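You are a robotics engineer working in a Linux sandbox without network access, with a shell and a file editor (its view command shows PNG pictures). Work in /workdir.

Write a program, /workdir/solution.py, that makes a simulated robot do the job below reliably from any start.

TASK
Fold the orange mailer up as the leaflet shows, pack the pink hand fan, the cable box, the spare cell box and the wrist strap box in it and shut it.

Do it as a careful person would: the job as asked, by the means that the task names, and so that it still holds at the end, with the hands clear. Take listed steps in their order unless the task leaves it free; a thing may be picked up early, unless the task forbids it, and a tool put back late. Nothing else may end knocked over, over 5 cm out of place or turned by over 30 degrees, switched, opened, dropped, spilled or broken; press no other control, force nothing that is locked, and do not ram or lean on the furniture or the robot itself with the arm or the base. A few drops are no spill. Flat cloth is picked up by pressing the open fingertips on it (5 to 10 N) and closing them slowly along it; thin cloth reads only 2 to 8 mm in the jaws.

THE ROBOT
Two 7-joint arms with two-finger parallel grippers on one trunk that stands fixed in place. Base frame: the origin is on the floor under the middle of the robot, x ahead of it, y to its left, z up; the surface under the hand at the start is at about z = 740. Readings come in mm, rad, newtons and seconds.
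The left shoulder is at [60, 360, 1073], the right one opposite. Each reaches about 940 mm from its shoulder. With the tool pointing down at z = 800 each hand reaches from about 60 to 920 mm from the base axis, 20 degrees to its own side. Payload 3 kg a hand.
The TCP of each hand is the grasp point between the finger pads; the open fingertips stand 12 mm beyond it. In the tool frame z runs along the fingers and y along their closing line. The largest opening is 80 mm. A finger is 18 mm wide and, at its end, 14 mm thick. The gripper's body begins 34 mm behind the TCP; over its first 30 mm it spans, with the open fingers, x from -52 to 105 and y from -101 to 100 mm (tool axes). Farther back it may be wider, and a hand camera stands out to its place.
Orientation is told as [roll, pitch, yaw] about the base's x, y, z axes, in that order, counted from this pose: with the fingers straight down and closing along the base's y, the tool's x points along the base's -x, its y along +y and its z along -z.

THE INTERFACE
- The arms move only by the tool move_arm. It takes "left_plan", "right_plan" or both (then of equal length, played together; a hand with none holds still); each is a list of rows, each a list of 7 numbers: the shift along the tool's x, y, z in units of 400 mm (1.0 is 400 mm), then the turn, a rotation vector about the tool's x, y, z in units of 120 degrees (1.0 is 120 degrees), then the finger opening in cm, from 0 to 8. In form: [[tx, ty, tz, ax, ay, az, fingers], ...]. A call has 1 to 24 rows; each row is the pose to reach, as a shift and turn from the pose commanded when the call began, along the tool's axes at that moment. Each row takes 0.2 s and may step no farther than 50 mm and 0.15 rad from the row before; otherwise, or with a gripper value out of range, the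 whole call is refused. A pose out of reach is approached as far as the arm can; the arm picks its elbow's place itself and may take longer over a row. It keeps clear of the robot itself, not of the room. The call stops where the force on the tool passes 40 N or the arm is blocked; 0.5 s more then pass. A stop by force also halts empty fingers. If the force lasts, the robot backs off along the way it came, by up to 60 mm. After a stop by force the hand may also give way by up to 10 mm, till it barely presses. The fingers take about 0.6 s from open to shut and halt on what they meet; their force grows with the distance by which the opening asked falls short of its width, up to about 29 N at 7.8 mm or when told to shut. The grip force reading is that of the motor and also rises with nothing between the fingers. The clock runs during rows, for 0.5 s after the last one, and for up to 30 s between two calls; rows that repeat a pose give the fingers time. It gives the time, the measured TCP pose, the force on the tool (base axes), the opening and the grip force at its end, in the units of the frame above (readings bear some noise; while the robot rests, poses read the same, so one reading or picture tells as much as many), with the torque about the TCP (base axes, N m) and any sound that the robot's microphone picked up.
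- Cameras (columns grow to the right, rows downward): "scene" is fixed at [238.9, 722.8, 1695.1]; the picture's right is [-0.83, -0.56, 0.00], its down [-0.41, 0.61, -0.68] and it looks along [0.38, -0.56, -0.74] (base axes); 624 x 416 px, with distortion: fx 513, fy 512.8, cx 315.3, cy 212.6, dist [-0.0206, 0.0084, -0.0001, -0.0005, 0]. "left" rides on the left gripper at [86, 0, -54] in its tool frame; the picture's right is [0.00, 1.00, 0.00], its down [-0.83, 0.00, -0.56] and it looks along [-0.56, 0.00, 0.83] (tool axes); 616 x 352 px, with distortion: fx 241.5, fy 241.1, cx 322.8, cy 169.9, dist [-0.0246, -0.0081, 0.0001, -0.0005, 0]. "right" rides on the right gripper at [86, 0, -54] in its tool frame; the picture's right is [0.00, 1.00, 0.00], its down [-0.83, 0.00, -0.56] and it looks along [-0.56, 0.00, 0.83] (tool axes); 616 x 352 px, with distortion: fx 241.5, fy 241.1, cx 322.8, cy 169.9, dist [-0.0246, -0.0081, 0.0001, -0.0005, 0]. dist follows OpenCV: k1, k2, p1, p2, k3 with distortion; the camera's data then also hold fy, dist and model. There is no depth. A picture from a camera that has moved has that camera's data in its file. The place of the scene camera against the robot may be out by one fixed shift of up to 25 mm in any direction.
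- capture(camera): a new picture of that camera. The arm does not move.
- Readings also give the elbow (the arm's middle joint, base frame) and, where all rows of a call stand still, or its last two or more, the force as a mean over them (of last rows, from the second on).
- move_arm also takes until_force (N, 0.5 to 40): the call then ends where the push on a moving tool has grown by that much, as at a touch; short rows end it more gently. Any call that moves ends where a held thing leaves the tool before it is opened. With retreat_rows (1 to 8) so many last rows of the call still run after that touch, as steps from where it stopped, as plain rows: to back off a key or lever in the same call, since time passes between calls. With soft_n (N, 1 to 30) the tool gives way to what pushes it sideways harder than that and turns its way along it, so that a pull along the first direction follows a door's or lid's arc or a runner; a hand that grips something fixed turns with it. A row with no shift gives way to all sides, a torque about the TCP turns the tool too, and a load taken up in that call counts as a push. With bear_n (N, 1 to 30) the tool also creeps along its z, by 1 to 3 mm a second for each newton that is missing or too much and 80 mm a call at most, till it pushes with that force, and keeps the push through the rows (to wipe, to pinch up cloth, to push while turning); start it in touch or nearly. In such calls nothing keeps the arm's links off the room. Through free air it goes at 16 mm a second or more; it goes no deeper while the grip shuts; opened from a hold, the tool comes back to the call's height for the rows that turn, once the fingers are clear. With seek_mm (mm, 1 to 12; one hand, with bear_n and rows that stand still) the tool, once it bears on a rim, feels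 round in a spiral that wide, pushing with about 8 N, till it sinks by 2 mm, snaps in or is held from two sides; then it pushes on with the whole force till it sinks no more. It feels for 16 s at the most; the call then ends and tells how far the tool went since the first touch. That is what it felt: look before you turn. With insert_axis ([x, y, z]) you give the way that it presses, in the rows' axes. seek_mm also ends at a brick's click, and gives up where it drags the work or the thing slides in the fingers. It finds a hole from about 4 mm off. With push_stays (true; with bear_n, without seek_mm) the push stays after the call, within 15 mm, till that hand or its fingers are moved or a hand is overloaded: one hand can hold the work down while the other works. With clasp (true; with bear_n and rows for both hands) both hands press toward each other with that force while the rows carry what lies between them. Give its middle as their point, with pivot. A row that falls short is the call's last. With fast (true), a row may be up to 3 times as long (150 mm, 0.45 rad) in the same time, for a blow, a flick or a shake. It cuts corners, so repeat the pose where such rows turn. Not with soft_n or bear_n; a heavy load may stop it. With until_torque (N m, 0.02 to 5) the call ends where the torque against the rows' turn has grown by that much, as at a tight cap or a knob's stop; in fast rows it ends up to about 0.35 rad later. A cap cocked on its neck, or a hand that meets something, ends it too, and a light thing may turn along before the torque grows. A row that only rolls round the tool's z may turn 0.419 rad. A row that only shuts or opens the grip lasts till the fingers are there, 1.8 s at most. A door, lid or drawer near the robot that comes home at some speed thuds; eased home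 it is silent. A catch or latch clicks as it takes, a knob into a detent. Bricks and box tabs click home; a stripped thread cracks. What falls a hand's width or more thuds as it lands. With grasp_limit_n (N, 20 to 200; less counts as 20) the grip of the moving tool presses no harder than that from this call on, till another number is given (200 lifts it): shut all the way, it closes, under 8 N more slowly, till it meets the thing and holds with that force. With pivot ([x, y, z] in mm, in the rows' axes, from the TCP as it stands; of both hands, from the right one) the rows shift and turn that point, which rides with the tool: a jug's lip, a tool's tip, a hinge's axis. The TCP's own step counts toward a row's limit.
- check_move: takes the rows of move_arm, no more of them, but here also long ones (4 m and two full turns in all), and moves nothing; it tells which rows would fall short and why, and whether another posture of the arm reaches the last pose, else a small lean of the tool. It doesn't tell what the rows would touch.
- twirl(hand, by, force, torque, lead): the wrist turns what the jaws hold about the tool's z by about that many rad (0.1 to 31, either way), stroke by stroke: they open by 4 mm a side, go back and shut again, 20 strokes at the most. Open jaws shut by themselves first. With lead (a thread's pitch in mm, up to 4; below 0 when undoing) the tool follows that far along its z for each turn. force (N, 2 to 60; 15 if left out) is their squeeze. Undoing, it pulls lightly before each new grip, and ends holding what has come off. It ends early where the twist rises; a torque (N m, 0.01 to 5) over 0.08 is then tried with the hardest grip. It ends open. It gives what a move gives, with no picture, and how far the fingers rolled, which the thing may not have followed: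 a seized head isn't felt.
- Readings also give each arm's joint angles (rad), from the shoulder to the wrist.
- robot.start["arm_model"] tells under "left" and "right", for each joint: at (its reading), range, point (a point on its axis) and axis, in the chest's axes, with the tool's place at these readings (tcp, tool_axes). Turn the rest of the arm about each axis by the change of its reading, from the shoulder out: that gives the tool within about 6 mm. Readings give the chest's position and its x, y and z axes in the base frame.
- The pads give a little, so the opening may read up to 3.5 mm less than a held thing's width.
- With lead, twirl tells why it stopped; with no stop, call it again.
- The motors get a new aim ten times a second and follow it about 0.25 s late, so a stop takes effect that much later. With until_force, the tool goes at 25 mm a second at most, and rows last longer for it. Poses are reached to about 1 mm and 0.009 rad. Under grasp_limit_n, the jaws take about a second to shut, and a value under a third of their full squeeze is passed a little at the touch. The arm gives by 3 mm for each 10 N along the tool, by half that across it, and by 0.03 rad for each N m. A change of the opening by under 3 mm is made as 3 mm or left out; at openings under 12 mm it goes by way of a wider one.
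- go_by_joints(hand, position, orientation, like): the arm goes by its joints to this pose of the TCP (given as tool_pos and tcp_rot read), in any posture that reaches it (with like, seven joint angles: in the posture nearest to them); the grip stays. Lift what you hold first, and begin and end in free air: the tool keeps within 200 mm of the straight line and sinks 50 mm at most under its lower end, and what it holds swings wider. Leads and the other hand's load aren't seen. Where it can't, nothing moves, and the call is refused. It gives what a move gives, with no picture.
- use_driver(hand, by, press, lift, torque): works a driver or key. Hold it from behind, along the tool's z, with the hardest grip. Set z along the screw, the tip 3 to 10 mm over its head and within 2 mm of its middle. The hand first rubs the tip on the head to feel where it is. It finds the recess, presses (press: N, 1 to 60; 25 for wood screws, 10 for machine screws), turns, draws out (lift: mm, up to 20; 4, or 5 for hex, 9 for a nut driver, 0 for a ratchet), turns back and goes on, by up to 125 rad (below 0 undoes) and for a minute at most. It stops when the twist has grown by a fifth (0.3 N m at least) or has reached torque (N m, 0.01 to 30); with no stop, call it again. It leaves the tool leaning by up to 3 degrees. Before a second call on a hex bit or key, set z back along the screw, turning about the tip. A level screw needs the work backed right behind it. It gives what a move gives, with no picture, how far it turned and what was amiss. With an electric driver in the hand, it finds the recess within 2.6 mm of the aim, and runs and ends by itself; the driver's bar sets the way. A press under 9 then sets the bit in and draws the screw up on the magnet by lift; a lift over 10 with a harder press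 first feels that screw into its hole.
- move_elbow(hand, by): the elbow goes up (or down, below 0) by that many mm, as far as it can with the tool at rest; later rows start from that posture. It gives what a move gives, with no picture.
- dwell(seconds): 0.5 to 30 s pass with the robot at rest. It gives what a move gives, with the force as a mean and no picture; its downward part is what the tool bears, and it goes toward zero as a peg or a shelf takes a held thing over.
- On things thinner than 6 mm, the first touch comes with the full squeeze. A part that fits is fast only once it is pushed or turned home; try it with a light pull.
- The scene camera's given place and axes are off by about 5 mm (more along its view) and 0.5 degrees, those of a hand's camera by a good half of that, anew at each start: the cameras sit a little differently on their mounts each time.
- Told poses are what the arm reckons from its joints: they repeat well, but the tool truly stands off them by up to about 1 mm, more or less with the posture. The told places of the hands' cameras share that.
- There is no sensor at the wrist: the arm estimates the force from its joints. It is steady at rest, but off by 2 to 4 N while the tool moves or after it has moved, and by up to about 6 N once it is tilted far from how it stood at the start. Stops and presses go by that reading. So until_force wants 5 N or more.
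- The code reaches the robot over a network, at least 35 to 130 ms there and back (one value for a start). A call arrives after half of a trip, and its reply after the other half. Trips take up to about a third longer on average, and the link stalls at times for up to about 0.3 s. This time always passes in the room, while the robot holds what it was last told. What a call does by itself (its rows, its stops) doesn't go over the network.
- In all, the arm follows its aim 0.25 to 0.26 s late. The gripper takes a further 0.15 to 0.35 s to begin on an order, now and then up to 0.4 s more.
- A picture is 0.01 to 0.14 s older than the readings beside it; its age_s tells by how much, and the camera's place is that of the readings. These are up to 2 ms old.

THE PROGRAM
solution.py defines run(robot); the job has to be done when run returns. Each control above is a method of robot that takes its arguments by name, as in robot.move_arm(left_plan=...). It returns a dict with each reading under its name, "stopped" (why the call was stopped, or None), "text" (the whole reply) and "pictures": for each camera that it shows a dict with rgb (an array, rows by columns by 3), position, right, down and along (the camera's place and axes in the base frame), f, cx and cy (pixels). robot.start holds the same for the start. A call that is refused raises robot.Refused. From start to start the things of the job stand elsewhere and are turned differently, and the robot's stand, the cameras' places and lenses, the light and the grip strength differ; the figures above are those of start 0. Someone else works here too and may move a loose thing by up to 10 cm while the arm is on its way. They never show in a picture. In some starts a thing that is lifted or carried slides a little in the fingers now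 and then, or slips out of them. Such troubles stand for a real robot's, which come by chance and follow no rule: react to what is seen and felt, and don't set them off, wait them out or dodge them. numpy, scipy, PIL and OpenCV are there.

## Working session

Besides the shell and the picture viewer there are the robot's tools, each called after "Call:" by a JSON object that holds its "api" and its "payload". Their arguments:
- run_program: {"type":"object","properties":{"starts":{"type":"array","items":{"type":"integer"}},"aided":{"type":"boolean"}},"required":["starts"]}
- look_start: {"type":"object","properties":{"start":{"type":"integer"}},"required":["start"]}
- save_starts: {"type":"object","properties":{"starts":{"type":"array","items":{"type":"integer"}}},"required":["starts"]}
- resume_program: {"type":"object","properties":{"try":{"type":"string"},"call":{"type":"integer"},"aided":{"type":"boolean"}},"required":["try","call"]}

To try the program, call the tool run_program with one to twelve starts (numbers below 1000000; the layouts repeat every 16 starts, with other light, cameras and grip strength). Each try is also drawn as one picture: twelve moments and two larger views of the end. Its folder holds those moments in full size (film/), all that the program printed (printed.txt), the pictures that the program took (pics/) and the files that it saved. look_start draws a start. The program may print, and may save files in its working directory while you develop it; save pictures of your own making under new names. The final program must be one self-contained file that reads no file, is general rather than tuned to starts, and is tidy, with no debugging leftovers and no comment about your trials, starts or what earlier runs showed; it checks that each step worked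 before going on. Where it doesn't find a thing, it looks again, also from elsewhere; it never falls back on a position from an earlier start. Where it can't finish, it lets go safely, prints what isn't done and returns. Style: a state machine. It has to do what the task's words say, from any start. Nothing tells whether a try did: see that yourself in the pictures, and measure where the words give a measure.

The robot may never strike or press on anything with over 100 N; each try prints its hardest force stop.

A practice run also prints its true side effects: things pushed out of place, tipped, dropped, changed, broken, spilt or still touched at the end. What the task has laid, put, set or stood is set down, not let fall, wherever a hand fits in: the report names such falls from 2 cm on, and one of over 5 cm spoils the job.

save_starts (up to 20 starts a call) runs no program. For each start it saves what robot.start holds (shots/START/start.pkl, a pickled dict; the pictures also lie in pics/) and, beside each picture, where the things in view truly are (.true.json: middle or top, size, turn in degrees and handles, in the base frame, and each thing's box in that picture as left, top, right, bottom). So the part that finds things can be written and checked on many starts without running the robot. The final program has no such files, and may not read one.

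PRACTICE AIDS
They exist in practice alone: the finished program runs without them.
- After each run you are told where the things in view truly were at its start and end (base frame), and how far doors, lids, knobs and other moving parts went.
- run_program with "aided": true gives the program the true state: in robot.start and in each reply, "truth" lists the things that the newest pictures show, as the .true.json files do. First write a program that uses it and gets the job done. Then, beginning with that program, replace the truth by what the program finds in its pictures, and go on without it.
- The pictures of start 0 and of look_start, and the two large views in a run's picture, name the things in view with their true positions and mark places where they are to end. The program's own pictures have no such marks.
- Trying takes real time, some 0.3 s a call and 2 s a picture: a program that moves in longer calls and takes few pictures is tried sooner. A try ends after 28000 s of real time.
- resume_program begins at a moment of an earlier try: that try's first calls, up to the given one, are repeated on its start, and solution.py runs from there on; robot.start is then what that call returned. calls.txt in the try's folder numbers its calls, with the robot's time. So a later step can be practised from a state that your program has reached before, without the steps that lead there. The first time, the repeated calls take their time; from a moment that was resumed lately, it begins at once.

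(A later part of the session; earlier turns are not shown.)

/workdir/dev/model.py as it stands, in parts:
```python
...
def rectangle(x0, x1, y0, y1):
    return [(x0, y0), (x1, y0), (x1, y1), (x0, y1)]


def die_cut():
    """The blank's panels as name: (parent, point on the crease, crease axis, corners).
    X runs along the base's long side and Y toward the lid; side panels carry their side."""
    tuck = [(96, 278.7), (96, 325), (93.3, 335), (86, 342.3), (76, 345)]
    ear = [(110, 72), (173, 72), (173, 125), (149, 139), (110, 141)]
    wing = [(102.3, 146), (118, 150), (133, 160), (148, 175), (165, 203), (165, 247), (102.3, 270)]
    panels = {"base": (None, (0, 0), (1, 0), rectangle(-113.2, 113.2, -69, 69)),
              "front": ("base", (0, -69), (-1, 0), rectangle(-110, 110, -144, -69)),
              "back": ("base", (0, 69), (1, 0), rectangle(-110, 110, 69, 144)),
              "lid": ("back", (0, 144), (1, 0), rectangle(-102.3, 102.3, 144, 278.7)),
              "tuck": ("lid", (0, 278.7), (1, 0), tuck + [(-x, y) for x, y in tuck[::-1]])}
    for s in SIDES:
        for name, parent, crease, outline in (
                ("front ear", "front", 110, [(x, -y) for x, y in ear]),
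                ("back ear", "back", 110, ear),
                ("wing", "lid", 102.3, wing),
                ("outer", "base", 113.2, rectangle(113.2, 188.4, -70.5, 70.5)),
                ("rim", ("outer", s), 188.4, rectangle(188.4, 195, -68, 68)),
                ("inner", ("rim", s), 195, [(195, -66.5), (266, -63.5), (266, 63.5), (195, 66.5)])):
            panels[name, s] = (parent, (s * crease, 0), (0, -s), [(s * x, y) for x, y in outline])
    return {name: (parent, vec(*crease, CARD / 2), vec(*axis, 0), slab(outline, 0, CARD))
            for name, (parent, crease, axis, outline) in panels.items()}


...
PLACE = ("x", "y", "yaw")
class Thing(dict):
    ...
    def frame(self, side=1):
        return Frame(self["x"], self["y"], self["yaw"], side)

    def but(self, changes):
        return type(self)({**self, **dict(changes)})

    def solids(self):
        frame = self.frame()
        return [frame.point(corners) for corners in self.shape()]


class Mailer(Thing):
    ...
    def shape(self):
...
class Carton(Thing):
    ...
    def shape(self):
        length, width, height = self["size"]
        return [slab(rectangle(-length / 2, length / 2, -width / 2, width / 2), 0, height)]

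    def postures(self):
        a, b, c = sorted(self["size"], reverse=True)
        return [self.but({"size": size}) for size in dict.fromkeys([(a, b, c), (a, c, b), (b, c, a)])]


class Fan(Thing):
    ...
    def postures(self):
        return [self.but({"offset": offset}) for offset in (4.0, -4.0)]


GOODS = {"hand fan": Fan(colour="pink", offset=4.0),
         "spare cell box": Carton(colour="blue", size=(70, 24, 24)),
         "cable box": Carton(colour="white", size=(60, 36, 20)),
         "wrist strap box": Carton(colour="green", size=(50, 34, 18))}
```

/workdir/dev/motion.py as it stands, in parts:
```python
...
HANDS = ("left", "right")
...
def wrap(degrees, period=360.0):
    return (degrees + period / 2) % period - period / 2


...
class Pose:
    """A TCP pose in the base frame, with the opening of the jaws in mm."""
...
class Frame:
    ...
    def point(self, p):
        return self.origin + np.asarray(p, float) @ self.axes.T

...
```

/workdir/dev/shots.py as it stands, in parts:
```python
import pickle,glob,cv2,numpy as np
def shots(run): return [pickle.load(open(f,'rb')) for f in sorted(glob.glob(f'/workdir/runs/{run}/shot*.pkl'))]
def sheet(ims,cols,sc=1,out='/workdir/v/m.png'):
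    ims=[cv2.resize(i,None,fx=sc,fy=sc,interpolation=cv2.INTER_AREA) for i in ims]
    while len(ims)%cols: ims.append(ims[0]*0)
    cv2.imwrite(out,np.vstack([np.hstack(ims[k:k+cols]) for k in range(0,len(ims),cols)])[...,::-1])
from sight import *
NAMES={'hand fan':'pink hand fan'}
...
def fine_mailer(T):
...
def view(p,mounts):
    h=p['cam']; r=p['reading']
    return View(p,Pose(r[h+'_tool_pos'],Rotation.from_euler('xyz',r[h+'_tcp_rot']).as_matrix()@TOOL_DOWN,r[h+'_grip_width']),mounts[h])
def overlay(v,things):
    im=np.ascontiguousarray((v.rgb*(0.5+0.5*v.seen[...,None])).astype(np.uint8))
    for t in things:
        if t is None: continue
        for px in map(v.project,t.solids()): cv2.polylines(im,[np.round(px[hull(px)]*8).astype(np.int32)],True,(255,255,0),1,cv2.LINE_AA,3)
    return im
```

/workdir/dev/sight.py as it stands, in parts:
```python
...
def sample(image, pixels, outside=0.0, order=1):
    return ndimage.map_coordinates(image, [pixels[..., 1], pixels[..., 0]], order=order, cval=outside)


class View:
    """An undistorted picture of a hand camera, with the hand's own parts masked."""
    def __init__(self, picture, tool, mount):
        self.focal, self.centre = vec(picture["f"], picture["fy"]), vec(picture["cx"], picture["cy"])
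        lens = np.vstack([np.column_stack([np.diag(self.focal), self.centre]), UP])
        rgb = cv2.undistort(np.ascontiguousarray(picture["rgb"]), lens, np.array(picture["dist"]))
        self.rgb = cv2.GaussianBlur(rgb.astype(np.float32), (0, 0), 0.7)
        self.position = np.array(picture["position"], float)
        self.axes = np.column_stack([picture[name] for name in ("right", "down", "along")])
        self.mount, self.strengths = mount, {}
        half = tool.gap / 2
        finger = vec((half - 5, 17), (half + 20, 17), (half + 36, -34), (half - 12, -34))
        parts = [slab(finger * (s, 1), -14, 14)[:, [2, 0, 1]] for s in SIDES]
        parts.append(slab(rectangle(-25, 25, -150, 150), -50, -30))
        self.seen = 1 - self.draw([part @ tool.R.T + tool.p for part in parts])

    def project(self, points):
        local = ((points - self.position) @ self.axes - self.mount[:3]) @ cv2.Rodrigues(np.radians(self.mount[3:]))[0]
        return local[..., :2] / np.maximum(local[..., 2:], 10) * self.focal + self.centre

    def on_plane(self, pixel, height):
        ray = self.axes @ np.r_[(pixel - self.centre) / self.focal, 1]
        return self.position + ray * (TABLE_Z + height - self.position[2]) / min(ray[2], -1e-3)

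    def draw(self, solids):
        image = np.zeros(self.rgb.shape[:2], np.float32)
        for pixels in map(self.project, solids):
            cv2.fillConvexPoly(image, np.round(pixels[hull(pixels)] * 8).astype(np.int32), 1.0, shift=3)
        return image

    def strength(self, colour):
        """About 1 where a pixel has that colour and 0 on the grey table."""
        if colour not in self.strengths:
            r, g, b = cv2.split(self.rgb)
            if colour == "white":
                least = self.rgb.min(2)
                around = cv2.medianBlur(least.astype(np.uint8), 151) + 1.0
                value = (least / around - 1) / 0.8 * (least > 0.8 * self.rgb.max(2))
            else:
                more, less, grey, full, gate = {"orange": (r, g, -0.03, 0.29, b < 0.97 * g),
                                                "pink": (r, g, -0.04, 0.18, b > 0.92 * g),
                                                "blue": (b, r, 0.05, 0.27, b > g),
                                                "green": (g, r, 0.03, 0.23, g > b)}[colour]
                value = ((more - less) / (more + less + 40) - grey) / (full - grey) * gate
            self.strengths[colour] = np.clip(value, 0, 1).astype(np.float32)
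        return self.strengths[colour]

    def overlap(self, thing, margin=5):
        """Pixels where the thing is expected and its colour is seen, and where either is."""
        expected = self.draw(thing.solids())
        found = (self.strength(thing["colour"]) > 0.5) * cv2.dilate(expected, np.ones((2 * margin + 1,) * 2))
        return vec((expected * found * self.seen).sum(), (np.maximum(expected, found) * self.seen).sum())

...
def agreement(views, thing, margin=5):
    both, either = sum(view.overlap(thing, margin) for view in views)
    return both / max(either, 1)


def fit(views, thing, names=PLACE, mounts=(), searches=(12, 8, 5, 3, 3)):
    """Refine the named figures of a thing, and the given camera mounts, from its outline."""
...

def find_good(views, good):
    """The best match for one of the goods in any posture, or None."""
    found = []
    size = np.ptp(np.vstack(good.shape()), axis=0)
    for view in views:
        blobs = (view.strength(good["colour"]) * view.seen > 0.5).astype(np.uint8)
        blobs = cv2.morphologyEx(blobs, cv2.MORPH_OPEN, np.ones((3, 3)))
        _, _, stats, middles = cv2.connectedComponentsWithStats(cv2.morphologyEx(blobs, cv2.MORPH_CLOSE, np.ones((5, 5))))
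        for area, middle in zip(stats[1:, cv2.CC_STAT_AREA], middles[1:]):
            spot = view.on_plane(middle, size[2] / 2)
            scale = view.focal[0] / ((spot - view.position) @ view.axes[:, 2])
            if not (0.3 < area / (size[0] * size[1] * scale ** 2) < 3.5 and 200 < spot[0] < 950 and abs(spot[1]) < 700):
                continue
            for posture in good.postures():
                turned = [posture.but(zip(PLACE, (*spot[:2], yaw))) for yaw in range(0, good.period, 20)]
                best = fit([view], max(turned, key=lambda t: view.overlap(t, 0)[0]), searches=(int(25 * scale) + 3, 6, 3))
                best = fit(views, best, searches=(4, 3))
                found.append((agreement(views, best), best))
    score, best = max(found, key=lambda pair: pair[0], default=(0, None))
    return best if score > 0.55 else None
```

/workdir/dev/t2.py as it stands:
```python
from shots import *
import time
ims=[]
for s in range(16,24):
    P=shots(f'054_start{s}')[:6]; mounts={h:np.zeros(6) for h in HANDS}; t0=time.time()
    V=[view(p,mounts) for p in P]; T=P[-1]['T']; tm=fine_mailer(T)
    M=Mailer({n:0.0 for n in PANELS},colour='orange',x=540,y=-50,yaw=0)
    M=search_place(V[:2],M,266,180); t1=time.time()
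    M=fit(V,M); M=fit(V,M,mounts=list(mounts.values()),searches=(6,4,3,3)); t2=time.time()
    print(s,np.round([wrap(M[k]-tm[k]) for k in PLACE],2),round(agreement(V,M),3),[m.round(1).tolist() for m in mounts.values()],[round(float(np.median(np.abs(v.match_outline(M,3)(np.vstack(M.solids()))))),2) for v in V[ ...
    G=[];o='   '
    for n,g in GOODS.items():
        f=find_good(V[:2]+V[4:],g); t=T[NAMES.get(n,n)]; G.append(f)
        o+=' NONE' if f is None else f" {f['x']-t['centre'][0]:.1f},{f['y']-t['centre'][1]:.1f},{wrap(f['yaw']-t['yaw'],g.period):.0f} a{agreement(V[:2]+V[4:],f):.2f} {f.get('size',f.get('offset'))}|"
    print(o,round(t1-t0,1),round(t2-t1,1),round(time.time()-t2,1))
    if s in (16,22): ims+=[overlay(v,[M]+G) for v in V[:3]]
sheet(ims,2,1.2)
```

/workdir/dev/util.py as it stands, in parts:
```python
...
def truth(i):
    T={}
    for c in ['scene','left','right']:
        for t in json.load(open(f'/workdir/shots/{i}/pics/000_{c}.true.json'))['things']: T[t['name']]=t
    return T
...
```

View /workdir/v/m.png

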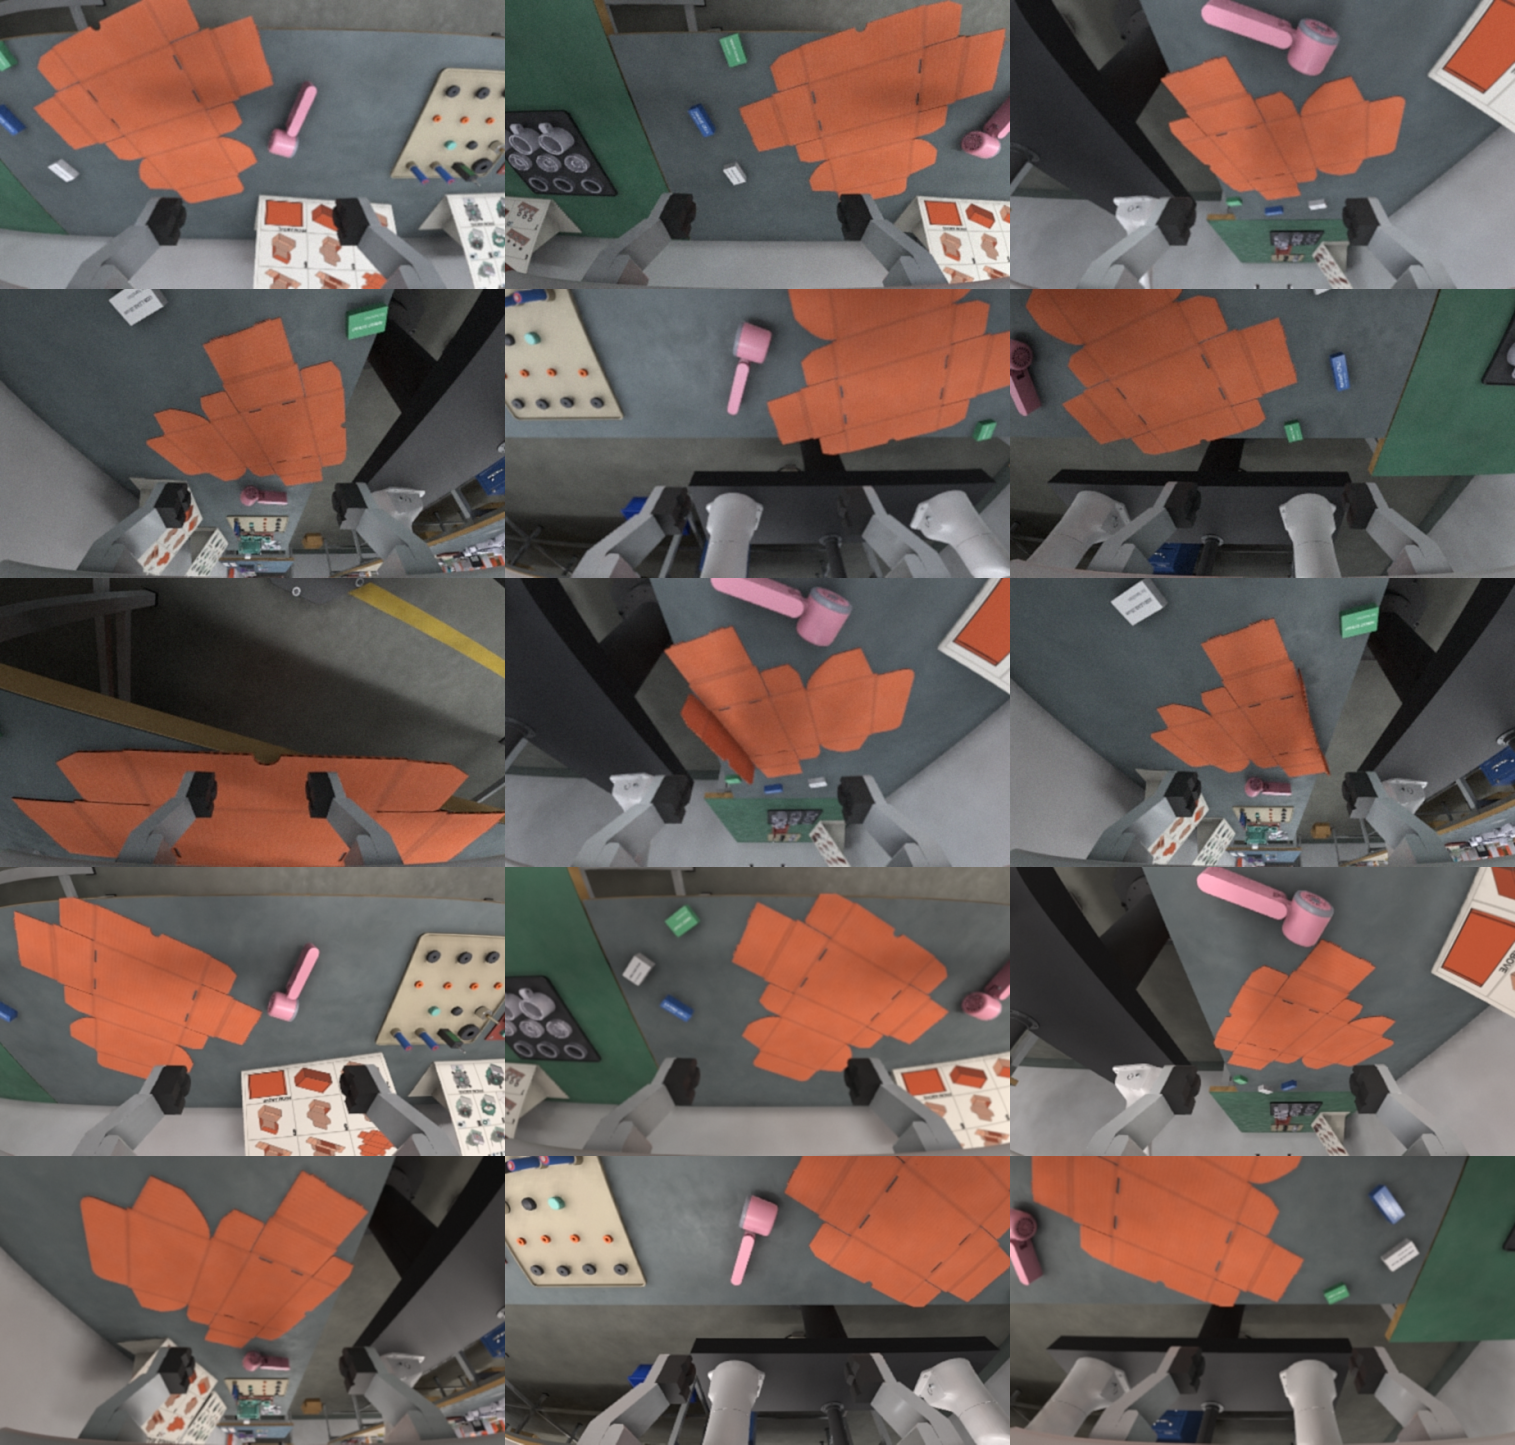

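```bash
cd /workdir/dev; python - <<'E'
s=open('shots.py').read()
s=s.replace("def shots(run): return [pickle.load(open(f,'rb')) for f in sorted(glob.glob(f'/workdir/runs/{run}/shot*.pkl'))]","""def shots(run):
    A=pickle.load(open(f'/workdir/runs/{run}/aims.pkl','rb')); out=[]
    for f in sorted(glob.glob(f'/workdir/runs/{run}/shot*.pkl')):
        p=pickle.load(open(f,'rb')); p['n']=int(f[-7:-4]); p['aim']=A[max(k for k in A if k<=p['n'])]; out.append(p)
    return out""")
i=s.index("    h=p['cam']; r="); j=s.index("def overlay")
s=s[:i]+"    h=p['cam']; return View(p,Pose(*p['aim'][h]),mounts[h])\n"+s[j:]
open('shots.py','w').write(s)
E
python t2.py
```

```text
16 [-1.18  1.03  0.26] 0.986 [[3.5, -0.9, 0.9, -0.3, 0.2, -0.2], [3.6, 0.9, -3.1, 0.3, -0.2, -0.3]] [0.28, 0.22]
    -1.5,-0.6,-1 a0.88 4.0| -0.3,0.9,0 a0.90 (70, 24, 24)| -0.3,2.7,0 a0.86 (60, 36, 20)| 1.2,1.9,-1 a0.90 (50, 34, 18)| 1.2 0.2 0.5
17 [-1.17  0.19  0.01] 0.985 [[-1.2, 3.5, 3.6, -0.2, 0.1, 0.0], [1.4, 2.8, 1.7, 0.1, 0.1, -0.4]] [0.22, 0.19]
    -1.0,-2.7,-1 a0.87 4.0| -0.8,1.6,-1 a0.75 (70, 24, 24)| 0.6,1.0,1 a0.84 (60, 36, 20)| -3.8,1.7,-0 a0.86 (50, 34, 18)| 1.0 0.2 0.5
18 [ 0.06  0.78 -0.11] 0.983 [[0.7, 3.8, 1.9, 0.0, -0.3, 0.3], [2.7, 3.9, 4.4, 0.2, -0.2, 0.3]] [0.29, 0.23]
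    0.6,0.8,-1 a0.88 4.0| 1.8,-0.3,0 a0.88 (70, 24, 24)| -1.6,-1.5,-1 a0.84 (60, 36, 20)| -1.8,2.0,-1 a0.87 (50, 34, 18)| 0.9 0.2 0.7
19 [ 0.64 -0.86 -0.08] 0.982 [[-0.7, 3.8, 5.0, 0.3, -0.1, -0.0], [-1.0, -2.4, 6.8, -0.0, -0.1, 0.0]] [0.23, 0.22]
    0.3,0.3,-2 a0.88 4.0| -0.2,-0.6,1 a0.94 (70, 24, 24)| 1.8,-1.1,-1 a0.84 (60, 36, 20)| -0.9,-0.2,2 a0.85 (50, 34, 18)| 0.9 0.2 0.5
20 [-0.21  1.25 -0.05] 0.989 [[-0.3, 2.9, 0.4, -0.3, 0.0, 0.2], [1.6, 3.2, 7.5, -0.2, 0.3, -0.3]] [0.24, 0.18]
    0.8,-1.7,-1 a0.89 4.0| -1.3,0.8,-0 a0.88 (70, 24, 24)| 1.3,3.0,0 a0.76 (60, 36, 20)| 334.3,-103.7,82 a0.83 (50, 34, 18)| 0.9 0.2 0.6
21 [0.03 2.07 0.18] 0.986 [[-0.5, 0.3, 3.5, 0.1, 0.2, -0.3], [-0.2, -1.1, 4.3, 0.3, -0.0, -0.0]] [0.21, 0.24]
    0.4,-0.2,-0 a0.90 4.0| 1.4,3.6,-0 a0.95 (70, 24, 24)| 0.7,3.0,-0 a0.86 (60, 36, 20)| -1.3,4.4,-2 a0.69 (50, 34, 18)| 0.9 0.2 0.6
22 [-2.46 -0.41 -0.13] 0.987 [[0.6, -0.6, 3.5, -0.2, -0.0, 0.3], [0.1, 2.0, 0.8, 0.1, -0.1, -0.0]] [0.13, 0.29]
    -0.8,-2.0,-1 a0.88 4.0| NONE -1.6,2.2,-0 a0.79 (60, 36, 20)| -1.2,2.9,0 a0.88 (50, 34, 18)| 0.9 0.2 0.6
23 [ 0.43  0.1  -0.08] 0.987 [[-1.5, -1.2, 4.3, -0.0, 0.3, -0.0], [-0.1, -1.8, 1.1, 0.0, 0.3, 0.0]] [0.19, 0.28]
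    0.4,-1.1,-1 a0.85 4.0| -0.7,0.9,0 a0.91 (70, 24, 24)| -0.7,2.1,-1 a0.82 (60, 36, 20)| -0.7,1.5,-1 a0.85 (50, 34, 18)| 0.9 0.2 0.5
```

```bash
cd /workdir/dev; cat > t3.py <<'E'
from shots import *
acc=0;cnt=0
xs=np.arange(-290,290,0.5); ys=np.arange(365,-165,-0.5); G=np.stack(np.meshgrid(xs,ys,[3.0]),-1)[:,:,0]
for s in range(16,24):
    P=shots(f'054_start{s}')[:6]; mounts={h:np.zeros(6) for h in HANDS}
    V=[view(p,mounts) for p in P]; T=P[-1]['T']; tm=fine_mailer(T)
    M=fit(V,tm); o=f'{s}'
    for k,h in enumerate(HANDS):
        m=fit(V[k::2],M,mounts=[mounts[h]],searches=(6,4,3,3)); o+=f" {h[0]}{np.round([wrap(m[k]-tm[k]) for k in PLACE],1)} z{mounts[h][2]:.1f}"
        for v in V[k::2]:
            mm=fit([v],m); o+=f" {np.round([mm[k]-m[k] for k in PLACE[:2]],1)}"
            px=v.project(mm.frame().point(G)); w=sample(v.seen,px)*(np.linalg.norm((mm.frame().point(G)-v.position)[...,:2],axis=-1)<330); acc=acc+w*sample(v.strength('orange'),px); cnt=cnt+w
    print(o)
A=acc/np.maximum(cnt,1e-3)
def cross(line,c):
    l=line-0.5; k=np.where(l[:-1]*l[1:]<0)[0]; return np.round(c[k]+(c[1]-c[0])*l[k]/(l[k]-l[k+1]),1)
for Y in (-130,-100,-55,-37,0,37,100,130,160,175,190,205,225,245,255,300,335): print('Y',Y,cross(A[np.abs(ys-Y)<1].mean(0),xs))
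for X in (-250,-210,-150,-120,-85,-50,0,50,85,120,150,182,210,250): print('X',X,cross(A[:,np.abs(xs-X)<1].mean(1),ys))
E
python t3.py
```

```text
16 l[-1.8  2.7  0.1] z1.7 [-0.  0.] [-0.1 -0.1] [ 0.2 -0.2] r[ 0.4 -0.5 -0. ] z-2.3 [-0.1  0. ] [0.3 0.4] [ 0.  -0.3]
17 l[0.2 2.3 0.4] z3.8 [-0.2 -0.1] [ 0.2 -0.2] [-0.1  0.4] r[-0.1 -1.7 -0.2] z2.3 [-0.3 -0.1] [0.3 0.8] [ 0.  -0.2]
18 l[0.6 3.7 0.1] z2.8 [-0.1  0.2] [ 0.  -0.6] [0.1 0.2] r[ 0.9 -2.2 -0.1] z5.9 [-0.3  0. ] [0.4 0.7] [-0.  -0.4]
19 l[1.8 3.6 0.2] z6.1 [-0.  -0.1] [0.  0.1] [0.  0.1] r[ 1.3 -2.5 -0.2] z7.6 [-0. -0.] [0.3 0.5] [-0.1 -0.1]
20 l[0.7 3.5 0.1] z2.1 [-0.1  0.1] [ 0.5 -1.3] [0.3 0.4] r[-0.3  0.4 -0.5] z7.3 [-0.2 -0.2] [-0.1  0.4] [ 0.2 -0. ]
21 l[1.5 3.6 0.5] z4.4 [-0.2  0.1] [ 1.3 -0.7] [-0.2  0.4] r[ 1.3  1.9 -0.5] z4.8 [-0.2  0.3] [0.5 0.6] [ 0.  -0.4]
22 l[-2.3  1.7 -0.3] z5.3 [-0. -0.] [-0.  -0.2] [0.2 0.2] r[-2.1 -1.1 -0.3] z0.6 [-0.3 -0.4] [0.4 0.6] [ 0.1 -0.3]
23 l[ 0.2  1.5 -0.1] z5.1 [ 0. -0.] [ 0.4 -0.1] [ 0. -0.] r[ 2.  -0.1 -0.6] z1.2 [-0.2 -0.3] [-0.   0.3] [ 0.1 -0.1]
Y -130 [-166.4  165.7]
Y -100 [-174.3  174.3]
Y -55 [-266.5  266.5]
Y -37 [-268.7  268.8]
Y 0 [-266.1  266.5]
Y 37 [-268.5  268.7]
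Y 100 [-174.   174.4]
Y 130 [-165.2  165.6]
Y 160 [-134.9  134.7]
Y 175 [-149.3  148.8]
Y 190 [-159.7  159.8]
Y 205 [-166.8  166.9]
Y 225 [-166.8  166.8]
Y 245 [-166.3  166.5]
Y 255 [-145.9  145.7]
Y 300 [-96.8  97.5]
Y 335 [-93.   93.2]
X -250 [ 64.2 -64.2]
X -210 [ 65.6 -65.9]
X -150 [ 253.4  176.2  137.9 -138.4]
X -120 [ 264.4  149.7  140.6 -141.1]
X -85 [ 342.3 -143.8]
X -50 [ 345.9 -143.7]
X 0 [ 345.6 -133.4]
X 50 [ 345.2 -143.8]
X 85 [ 342.3 -143.6]
X 120 [ 264.3  149.9  141.  -140.9]
X 150 [ 253.7  176.6  137.8 -137.7]
X 182 [ 70.1 -70.6]
X 210 [ 65.4 -65.8]
X 250 [ 63.9 -64. ]
```

View /workdir/v/m.png

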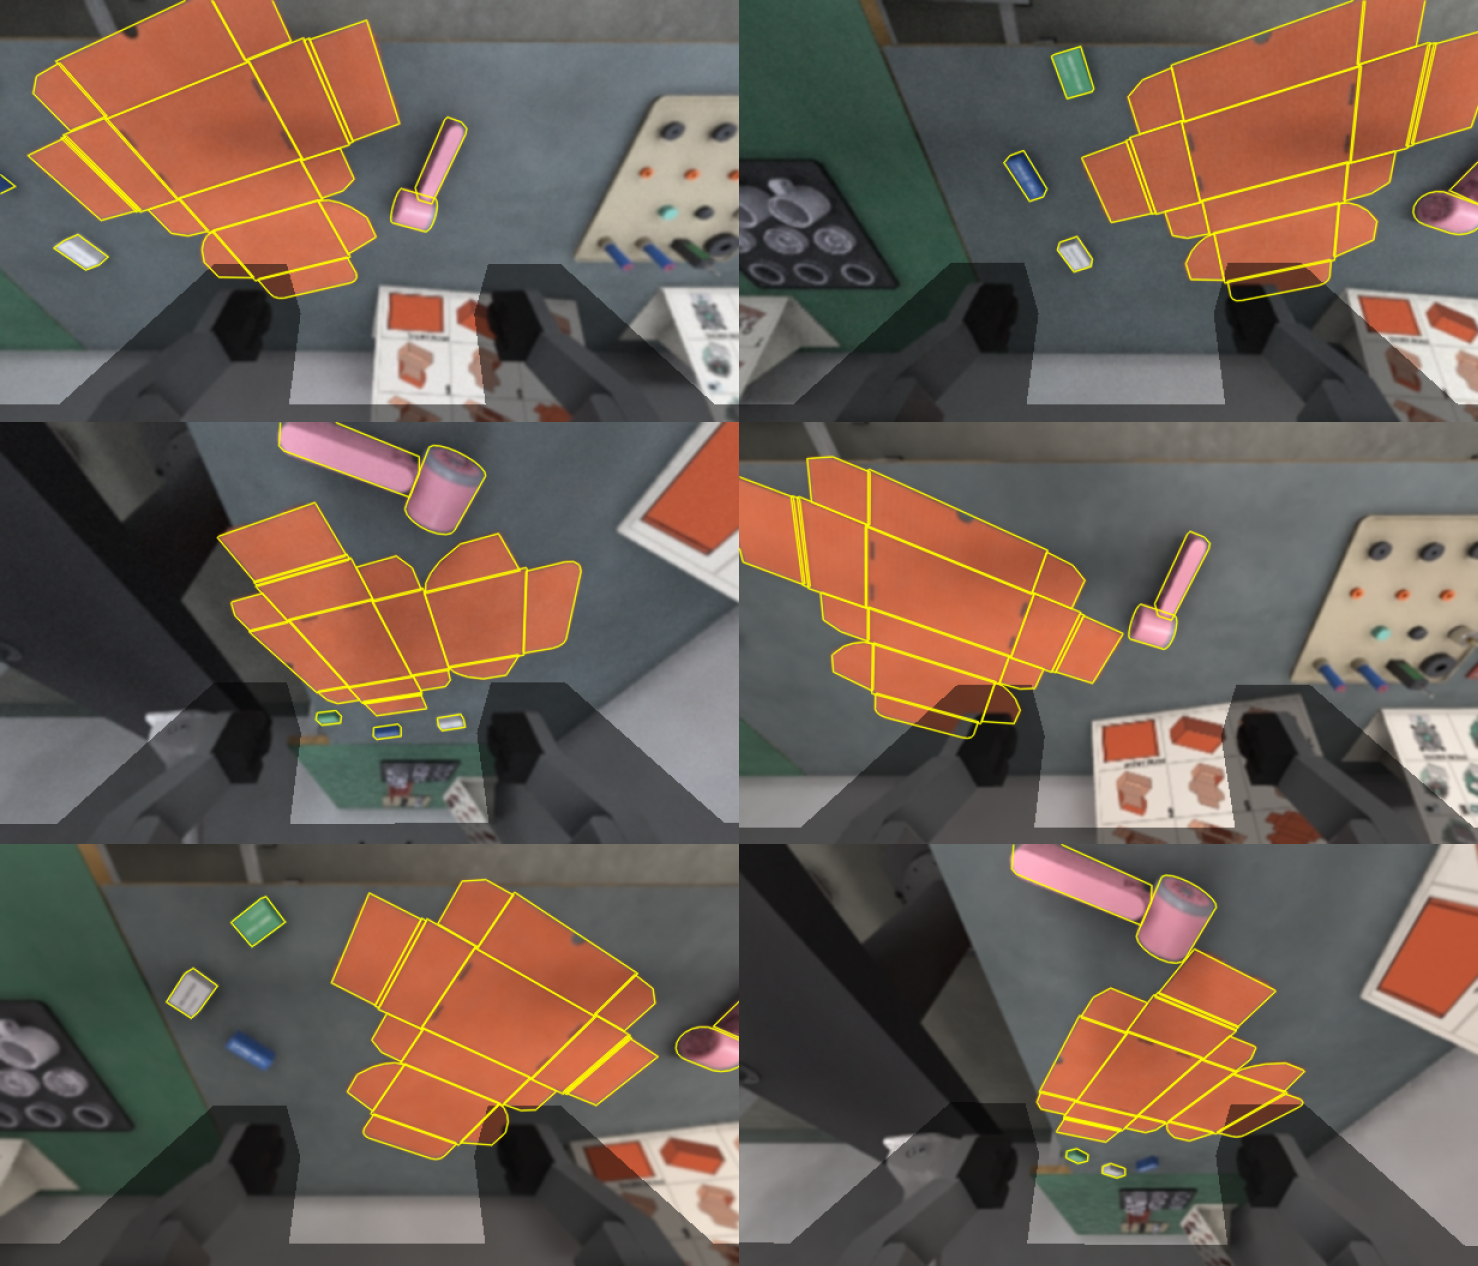

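```bash
cd /workdir/dev; python - <<'E'
s=open('model.py').read()
s=s.replace("[(96, 278.7), (96, 325), (93.3, 335), (86, 342.3), (76, 345)]","[(97.5, 278.7), (97.5, 327), (94.5, 337), (87, 344.5), (77, 347.3)]")
s=s.replace("[(110, 72), (173, 72), (173, 125), (149, 139), (110, 141)]","[(110, 72), (175.3, 72), (175.3, 126), (150, 139.5), (110, 142)]")
s=s.replace("[(102.3, 146), (118, 150), (133, 160), (148, 175), (165, 203), (165, 247), (102.3, 270)]","[(102.3, 146), (120, 150), (135.5, 160.5), (150, 176), (167.7, 204), (167.7, 248.5), (102.3, 272)]")
s=s.replace("[(195, -66.5), (266, -63.5), (266, 63.5), (195, 66.5)]","[(195, -66.5), (268.7, -63.7), (268.7, 63.7), (195, 66.5)]")
s=s.replace("rectangle(-110, 110, -144, -69)","rectangle(-110, 110, -144.6, -69)")
open('model.py','w').write(s)
E
python t3.py | cut -c1-150 | (head -8; grep -E "^(Y (-100|0|37|225|300)|X (50|182))"); python -c "
from util import *
T=truth(1)
for n in T:
    if 'mailer' in n: print(n,T[n].get('size'))"
```

```text
16 l[-2.6  0.9 -0.1] z-1.2 [-0.  0.] [ 0.2 -0.3] [0.1 0.1] r[0.1 0.9 0. ] z-5.5 [-0.1 -0. ] [0.1 0.3] [ 0.  -0.1]
17 l[0.2 0.4 0.3] z0.8 [-0.1 -0.1] [0.1 0.1] [-0.   0.1] r[ 0.2 -0.1 -0.3] z-1.0 [-0.1 -0.2] [0.2 0.7] [ 0.1 -0.1]
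18 l[ 0.7  1.9 -0. ] z-0.3 [-0.1  0.1] [-0.  -0.3] [0.2 0.1] r[ 1.1 -0.5 -0.2] z2.7 [-0.2 -0.1] [0.2 0.7] [ 0.1 -0.1]
19 l[ 1.1  1.4 -0. ] z3.3 [-0. -0.] [-0.   0.1] [ 0. -0.] r[ 1.6 -1.4 -0.3] z4.4 [ 0. -0.] [0.1 0.3] [ 0. -0.]
20 l[1.7 0.1 0.2] z-2.5 [-0.   0.1] [ 0.1 -0.4] [0.  0.1] r[ 0.5  1.1 -0.2] z4.3 [ 0. -0.] [-0.1 -0.1] [0.1 0.1]
21 l[0.1 1.1 0.2] z2.2 [-0.3  0.2] [ 1.1 -0.8] [0.4 0.2] r[ 1.   2.8 -0.5] z1.7 [-0.   0.1] [0.4 0.1] [-0.  -0.1]
22 l[-1.3 -0.4 -0.1] z1.4 [ 0.  -0.1] [-0.2  0.1] [ 0.1 -0. ] r[-2.5  1.   0. ] z-1.7 [-0.2 -0.2] [0.2 0.3] [ 0.  -0.2]
23 l[-0.2 -0.4 -0.1] z2.2 [0.1 0.1] [0. 0.] [-0.  -0.1] r[ 1.2  1.3 -0.3] z-1.8 [-0.1 -0.1] [0.3 0.5] [ 0.1 -0.2]
orange mailer [226.0, 138.0, 3.0]
orange mailer inside [182.0, 111.0]
orange mailer left outer wall None
orange mailer left back ear None
orange mailer left wall top None
orange mailer left inner wall None
orange mailer left front ear None
orange mailer left lid wing None
orange mailer back wall None
orange mailer front wall None
orange mailer lid None
orange mailer right inner wall None
```

```bash
cd /workdir
cd dev; cat > t4.py <<'E'
from shots import *
P=shots('054_start22')[:6]; mounts={h:np.zeros(6) for h in HANDS}
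V=[view(p,mounts) for p in P]; T=P[-1]['T']; M=fit(V,fine_mailer(T),mounts=list(mounts.values()))
t=T['spare cell box']; g=GOODS['spare cell box'].but(zip(PLACE,(*t['centre'][:2],t['yaw'])))
for v in V:
    u=v.project(np.array(t['centre'])).round().astype(int); print(v.overlap(g),u)
    if 5<u[0]<610 and 5<u[1]<345: print(v.rgb[u[1],u[0]],v.strength('blue')[u[1],u[0]-14:u[0]+15:2].round(1))
E
python t4.py
```

```text
[0. 2.] [-30 175]
[657. 812.] [209 174]
[ 98.12058 121.3067  166.18958] [0.6 0.8 0.8 0.8 0.6 0.4 0.5 0.8 1.  1.  1.  1.  1.  1.  1. ]
[154. 224.] [341 267]
[ 55.834705  74.387    112.79375 ] [ 0.   0.1  0.8  1.   1.   1.   1.   1.   0.9  0.8  0.8  0.4  0.   0.
 -0. ]
[0. 0.] [ 218 -240]
[0. 0.] [811  54]
[ 283. 1353.] [463  55]
[179.86334 186.80612 208.76773] [0.7 0.3 0.2 0.1 0.1 0.  0.  0.1 0.1 0.1 0.1 0.1 0.1 0.1 0. ]
```

```bash
cd /workdir/dev; python - <<'E'
s=open('sight.py').read()
i=s.index("    def strength(self"); j=s.index("    def overlap")
s=s[:i]+'''    def tint(self, colour):
        """About 1 where a pixel has that colour and 0 on the grey table."""
        if colour not in self.tints:
            r, g, b = cv2.split(self.rgb)
            if colour == "pale":
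                least = self.rgb.min(2)
                value = (least / (cv2.medianBlur(least.astype(np.uint8), 151) + 1.0) - 1) / 0.8 * (b > 0.85 * g)
            elif colour == "white":
                value = self.tint("pale") * (self.rgb.min(2) > 0.8 * self.rgb.max(2))
            else:
                more, less, grey, full, gate = {"orange": (r, g, -0.03, 0.29, b < 0.97 * g),
                                                "pink": (r, g, -0.04, 0.18, b > 0.92 * g),
                                                "blue": (b, r, 0.05, 0.27, b > g),
                                                "green": (g, r, 0.03, 0.23, g > b)}[colour]
                value = ((more - less) / (more + less + 40) - grey) / (full - grey) * gate
            self.tints[colour] = np.clip(value, 0, 1).astype(np.float32)
        return self.tints[colour]

    def strength(self, colour):
        """Like tint, but print and gloss count as part of the goods."""
        return self.tint(colour) if colour in ("orange", "white") else np.maximum(self.tint(colour), self.tint("pale"))

'''+s[j:]
s=s.replace("self.mount, self.strengths = mount, {}","self.mount, self.tints = mount, {}")
i=s.index("def find_good")
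s=s[:i]+'''def find_good(views, good, plausible):
    """The best match for one of the goods, in any posture, at a plausible spot; else None."""
    found = []
    size = np.ptp(np.vstack(good.postures()[0].shape()), axis=0)
    for view in views:
        blobs = (view.tint(good["colour"]) * view.seen > 0.5).astype(np.uint8)
        blobs = cv2.morphologyEx(blobs, cv2.MORPH_OPEN, np.ones((3, 3)))
        _, _, stats, middles = cv2.connectedComponentsWithStats(cv2.morphologyEx(blobs, cv2.MORPH_CLOSE, np.ones((5, 5))))
        for area, middle in zip(stats[1:, cv2.CC_STAT_AREA], middles[1:]):
            spot = view.on_plane(middle, size[2] / 2)
            scale = view.focal[0] / ((spot - view.position) @ view.axes[:, 2])
            if not (0.2 < area / (size[0] * size[1] * scale ** 2) < 3.5 and plausible(spot)):
                continue
            for rank, posture in enumerate(good.postures()):
                turned = [posture.but(zip(PLACE, (*spot[:2], yaw))) for yaw in range(0, good.period, 20)]
                best = fit([view], max(turned, key=lambda t: view.overlap(t, 0)[0]), searches=(int(25 * scale) + 3, 6, 3))
                best = fit(views, best, searches=(4, 3))
                scores = sorted((agreement([v], best) for v in views if v.shows(best)), reverse=True)
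                if scores and scores[0] > 0.65:
                    found.append((sum(scores[:2]) * (0.96 if rank else 1), best))
    return max(found, key=lambda pair: pair[0], default=(0, None))[1]


class Ground:
    """A map of the table: its front edge and the distance to the nearest foreign thing."""

    CELL, CORNER, SHAPE = 5.0, vec(150, -750), (200, 300)

    def __init__(self, views, things):
        cells = np.stack(np.indices(self.SHAPE), -1) * self.CELL + self.CORNER
        points = np.dstack([cells, np.full(self.SHAPE, TABLE_Z)])
        middle = np.abs(cells - (570, -50)).max(2, where=[True, False], initial=0) < 150
        bare, other = np.zeros((2, *self.SHAPE), bool)
        for view in views:
            hidden = cv2.dilate(view.draw([solid for thing in things for solid in thing.solids()]), np.ones((9, 9)))
            pixels = view.project(points)
            seen = sample(view.seen * (1 - hidden), pixels) > 0.9
            r, g, b = (np.log(sample(cv2.blur(c, (3, 3)), pixels) + 5) for c in cv2.split(view.rgb))
            shade = np.dstack([r - g, b - g, g])
            off = shade - np.median(shade[seen & middle & (np.abs(cells[..., 1]) < 480)], 0)
            grey = np.linalg.norm(off / (0.1, 0.07, 0.55), axis=2) < 1
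            bare |= seen & grey
            other |= seen & ~grey
        bare = ndimage.binary_opening(bare, iterations=2)
        parts, _ = ndimage.label(bare)
        bare = np.isin(parts, parts[middle & bare])
        first = bare.argmax(0)
        sighted = bare.any(0) & other[first - 2, np.arange(self.SHAPE[1])]
        self.edge = self.CORNER[0] + self.CELL * np.median(first[sighted])
        taken = ndimage.binary_opening(other & ~bare & (cells[..., 0] > self.edge + 20), iterations=2)
        self.taken = np.maximum.accumulate(taken, 0)     # what is behind a thing is not known
        self.distance = ndimage.distance_transform_edt(~self.taken) * self.CELL
        self.bare, self.other = bare, other

    def room(self, points):
        """The distance of each point from the nearest foreign thing."""
        return sample(self.distance, ((points[..., :2] - self.CORNER) / self.CELL)[..., ::-1], order=0)
'''
s=s.replace('''    def tint(self''','''    def shows(self, thing):
        return sample(self.seen, self.project(np.vstack(thing.solids()))).min() > 0.5

    def tint(self''')
open('sight.py','w').write(s)
E
cat > t2.py <<'E'
from shots import *
import time
ims=[]
for s in range(16,24):
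    P=shots(f'054_start{s}')[:6]; mounts={h:np.zeros(6) for h in HANDS}; t0=time.time()
    V=[view(p,mounts) for p in P]; T=P[-1]['T']; tm=fine_mailer(T)
    M=fit(V,tm); M=fit(V,M,mounts=list(mounts.values()),searches=(6,4,3,3)); t2=time.time()
    G=[];o=f'{s}'
    for n,g in GOODS.items():
        f=find_good(V,g,lambda p:200<p[0]<950 and abs(p[1])<700); t=T[NAMES.get(n,n)]; G.append(f)
        o+=' NONE' if f is None else f" {f['x']-t['centre'][0]:.1f},{f['y']-t['centre'][1]:.1f},{wrap(f['yaw']-t['yaw'],g.period):.0f} a{agreement(V,f):.2f} {f.get('size',f.get('offset'))}|"
    gr=Ground(V[:2]+V[4:],[M]+G)
    print(o,gr.edge,round(time.time()-t2,1))
    im=np.dstack([gr.taken*120+(gr.other&~gr.bare)*120,gr.bare*160,gr.bare*0]).astype(np.uint8); im[int((gr.edge-150)/5),::3]=255
    ims.append(im[::-1,::-1])
sheet(ims,4,1.2)
E
python t2.py
```

```text
16 -0.7,-1.2,-0 a0.90 4.0| 0.1,0.2,0 a0.94 (70, 24, 24)| 1.2,2.4,5 a0.88 (60, 36, 20)| -0.6,1.2,-1 a0.91 (50, 34, 18)| 345.0 1.4
17 -0.8,-1.4,-1 a0.90 4.0| -0.2,0.8,-1 a0.94 (70, 24, 24)| -0.9,1.3,1 a0.89 (60, 36, 20)| -1.2,1.0,1 a0.90 (50, 34, 18)| 350.0 1.4
18 1.8,0.7,-1 a0.90 4.0| 1.0,1.4,0 a0.93 (70, 24, 24)| -0.7,-1.8,-1 a0.84 (60, 36, 20)| 0.7,0.7,-0 a0.92 (50, 34, 18)| 395.0 1.6
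19 0.6,0.1,-0 a0.91 4.0| -0.3,-1.8,1 a0.93 (70, 24, 24)| 0.3,-0.8,0 a0.89 (60, 36, 20)| 1.3,-1.4,0 a0.89 (50, 34, 18)| 300.0 1.2
20 1.6,-0.7,-1 a0.91 4.0| -1.1,-0.6,0 a0.92 (70, 24, 24)| 0.3,1.0,0 a0.74 (60, 36, 20)| -0.1,0.2,-1 a0.83 (50, 34, 18)| 250.0 1.5
21 1.2,0.5,-0 a0.90 4.0| 0.8,2.2,-0 a0.94 (70, 24, 24)| 0.3,1.8,-0 a0.86 (60, 36, 20)| -0.2,3.0,-1 a0.88 (50, 34, 18)| 295.0 1.2
22 0.1,-2.2,-1 a0.91 4.0| -2.8,2.1,1 a0.88 (70, 24, 24)| -2.3,0.4,-1 a0.78 (60, 36, 20)| -2.2,2.0,-1 a0.86 (50, 34, 18)| 345.0 1.5
23 1.2,-0.9,-0 a0.88 4.0| -1.2,-0.3,0 a0.91 (70, 24, 24)| -0.5,0.9,-1 a0.81 (60, 36, 20)| -0.6,0.8,-0 a0.86 (50, 34, 18)| 245.0 1.3
```

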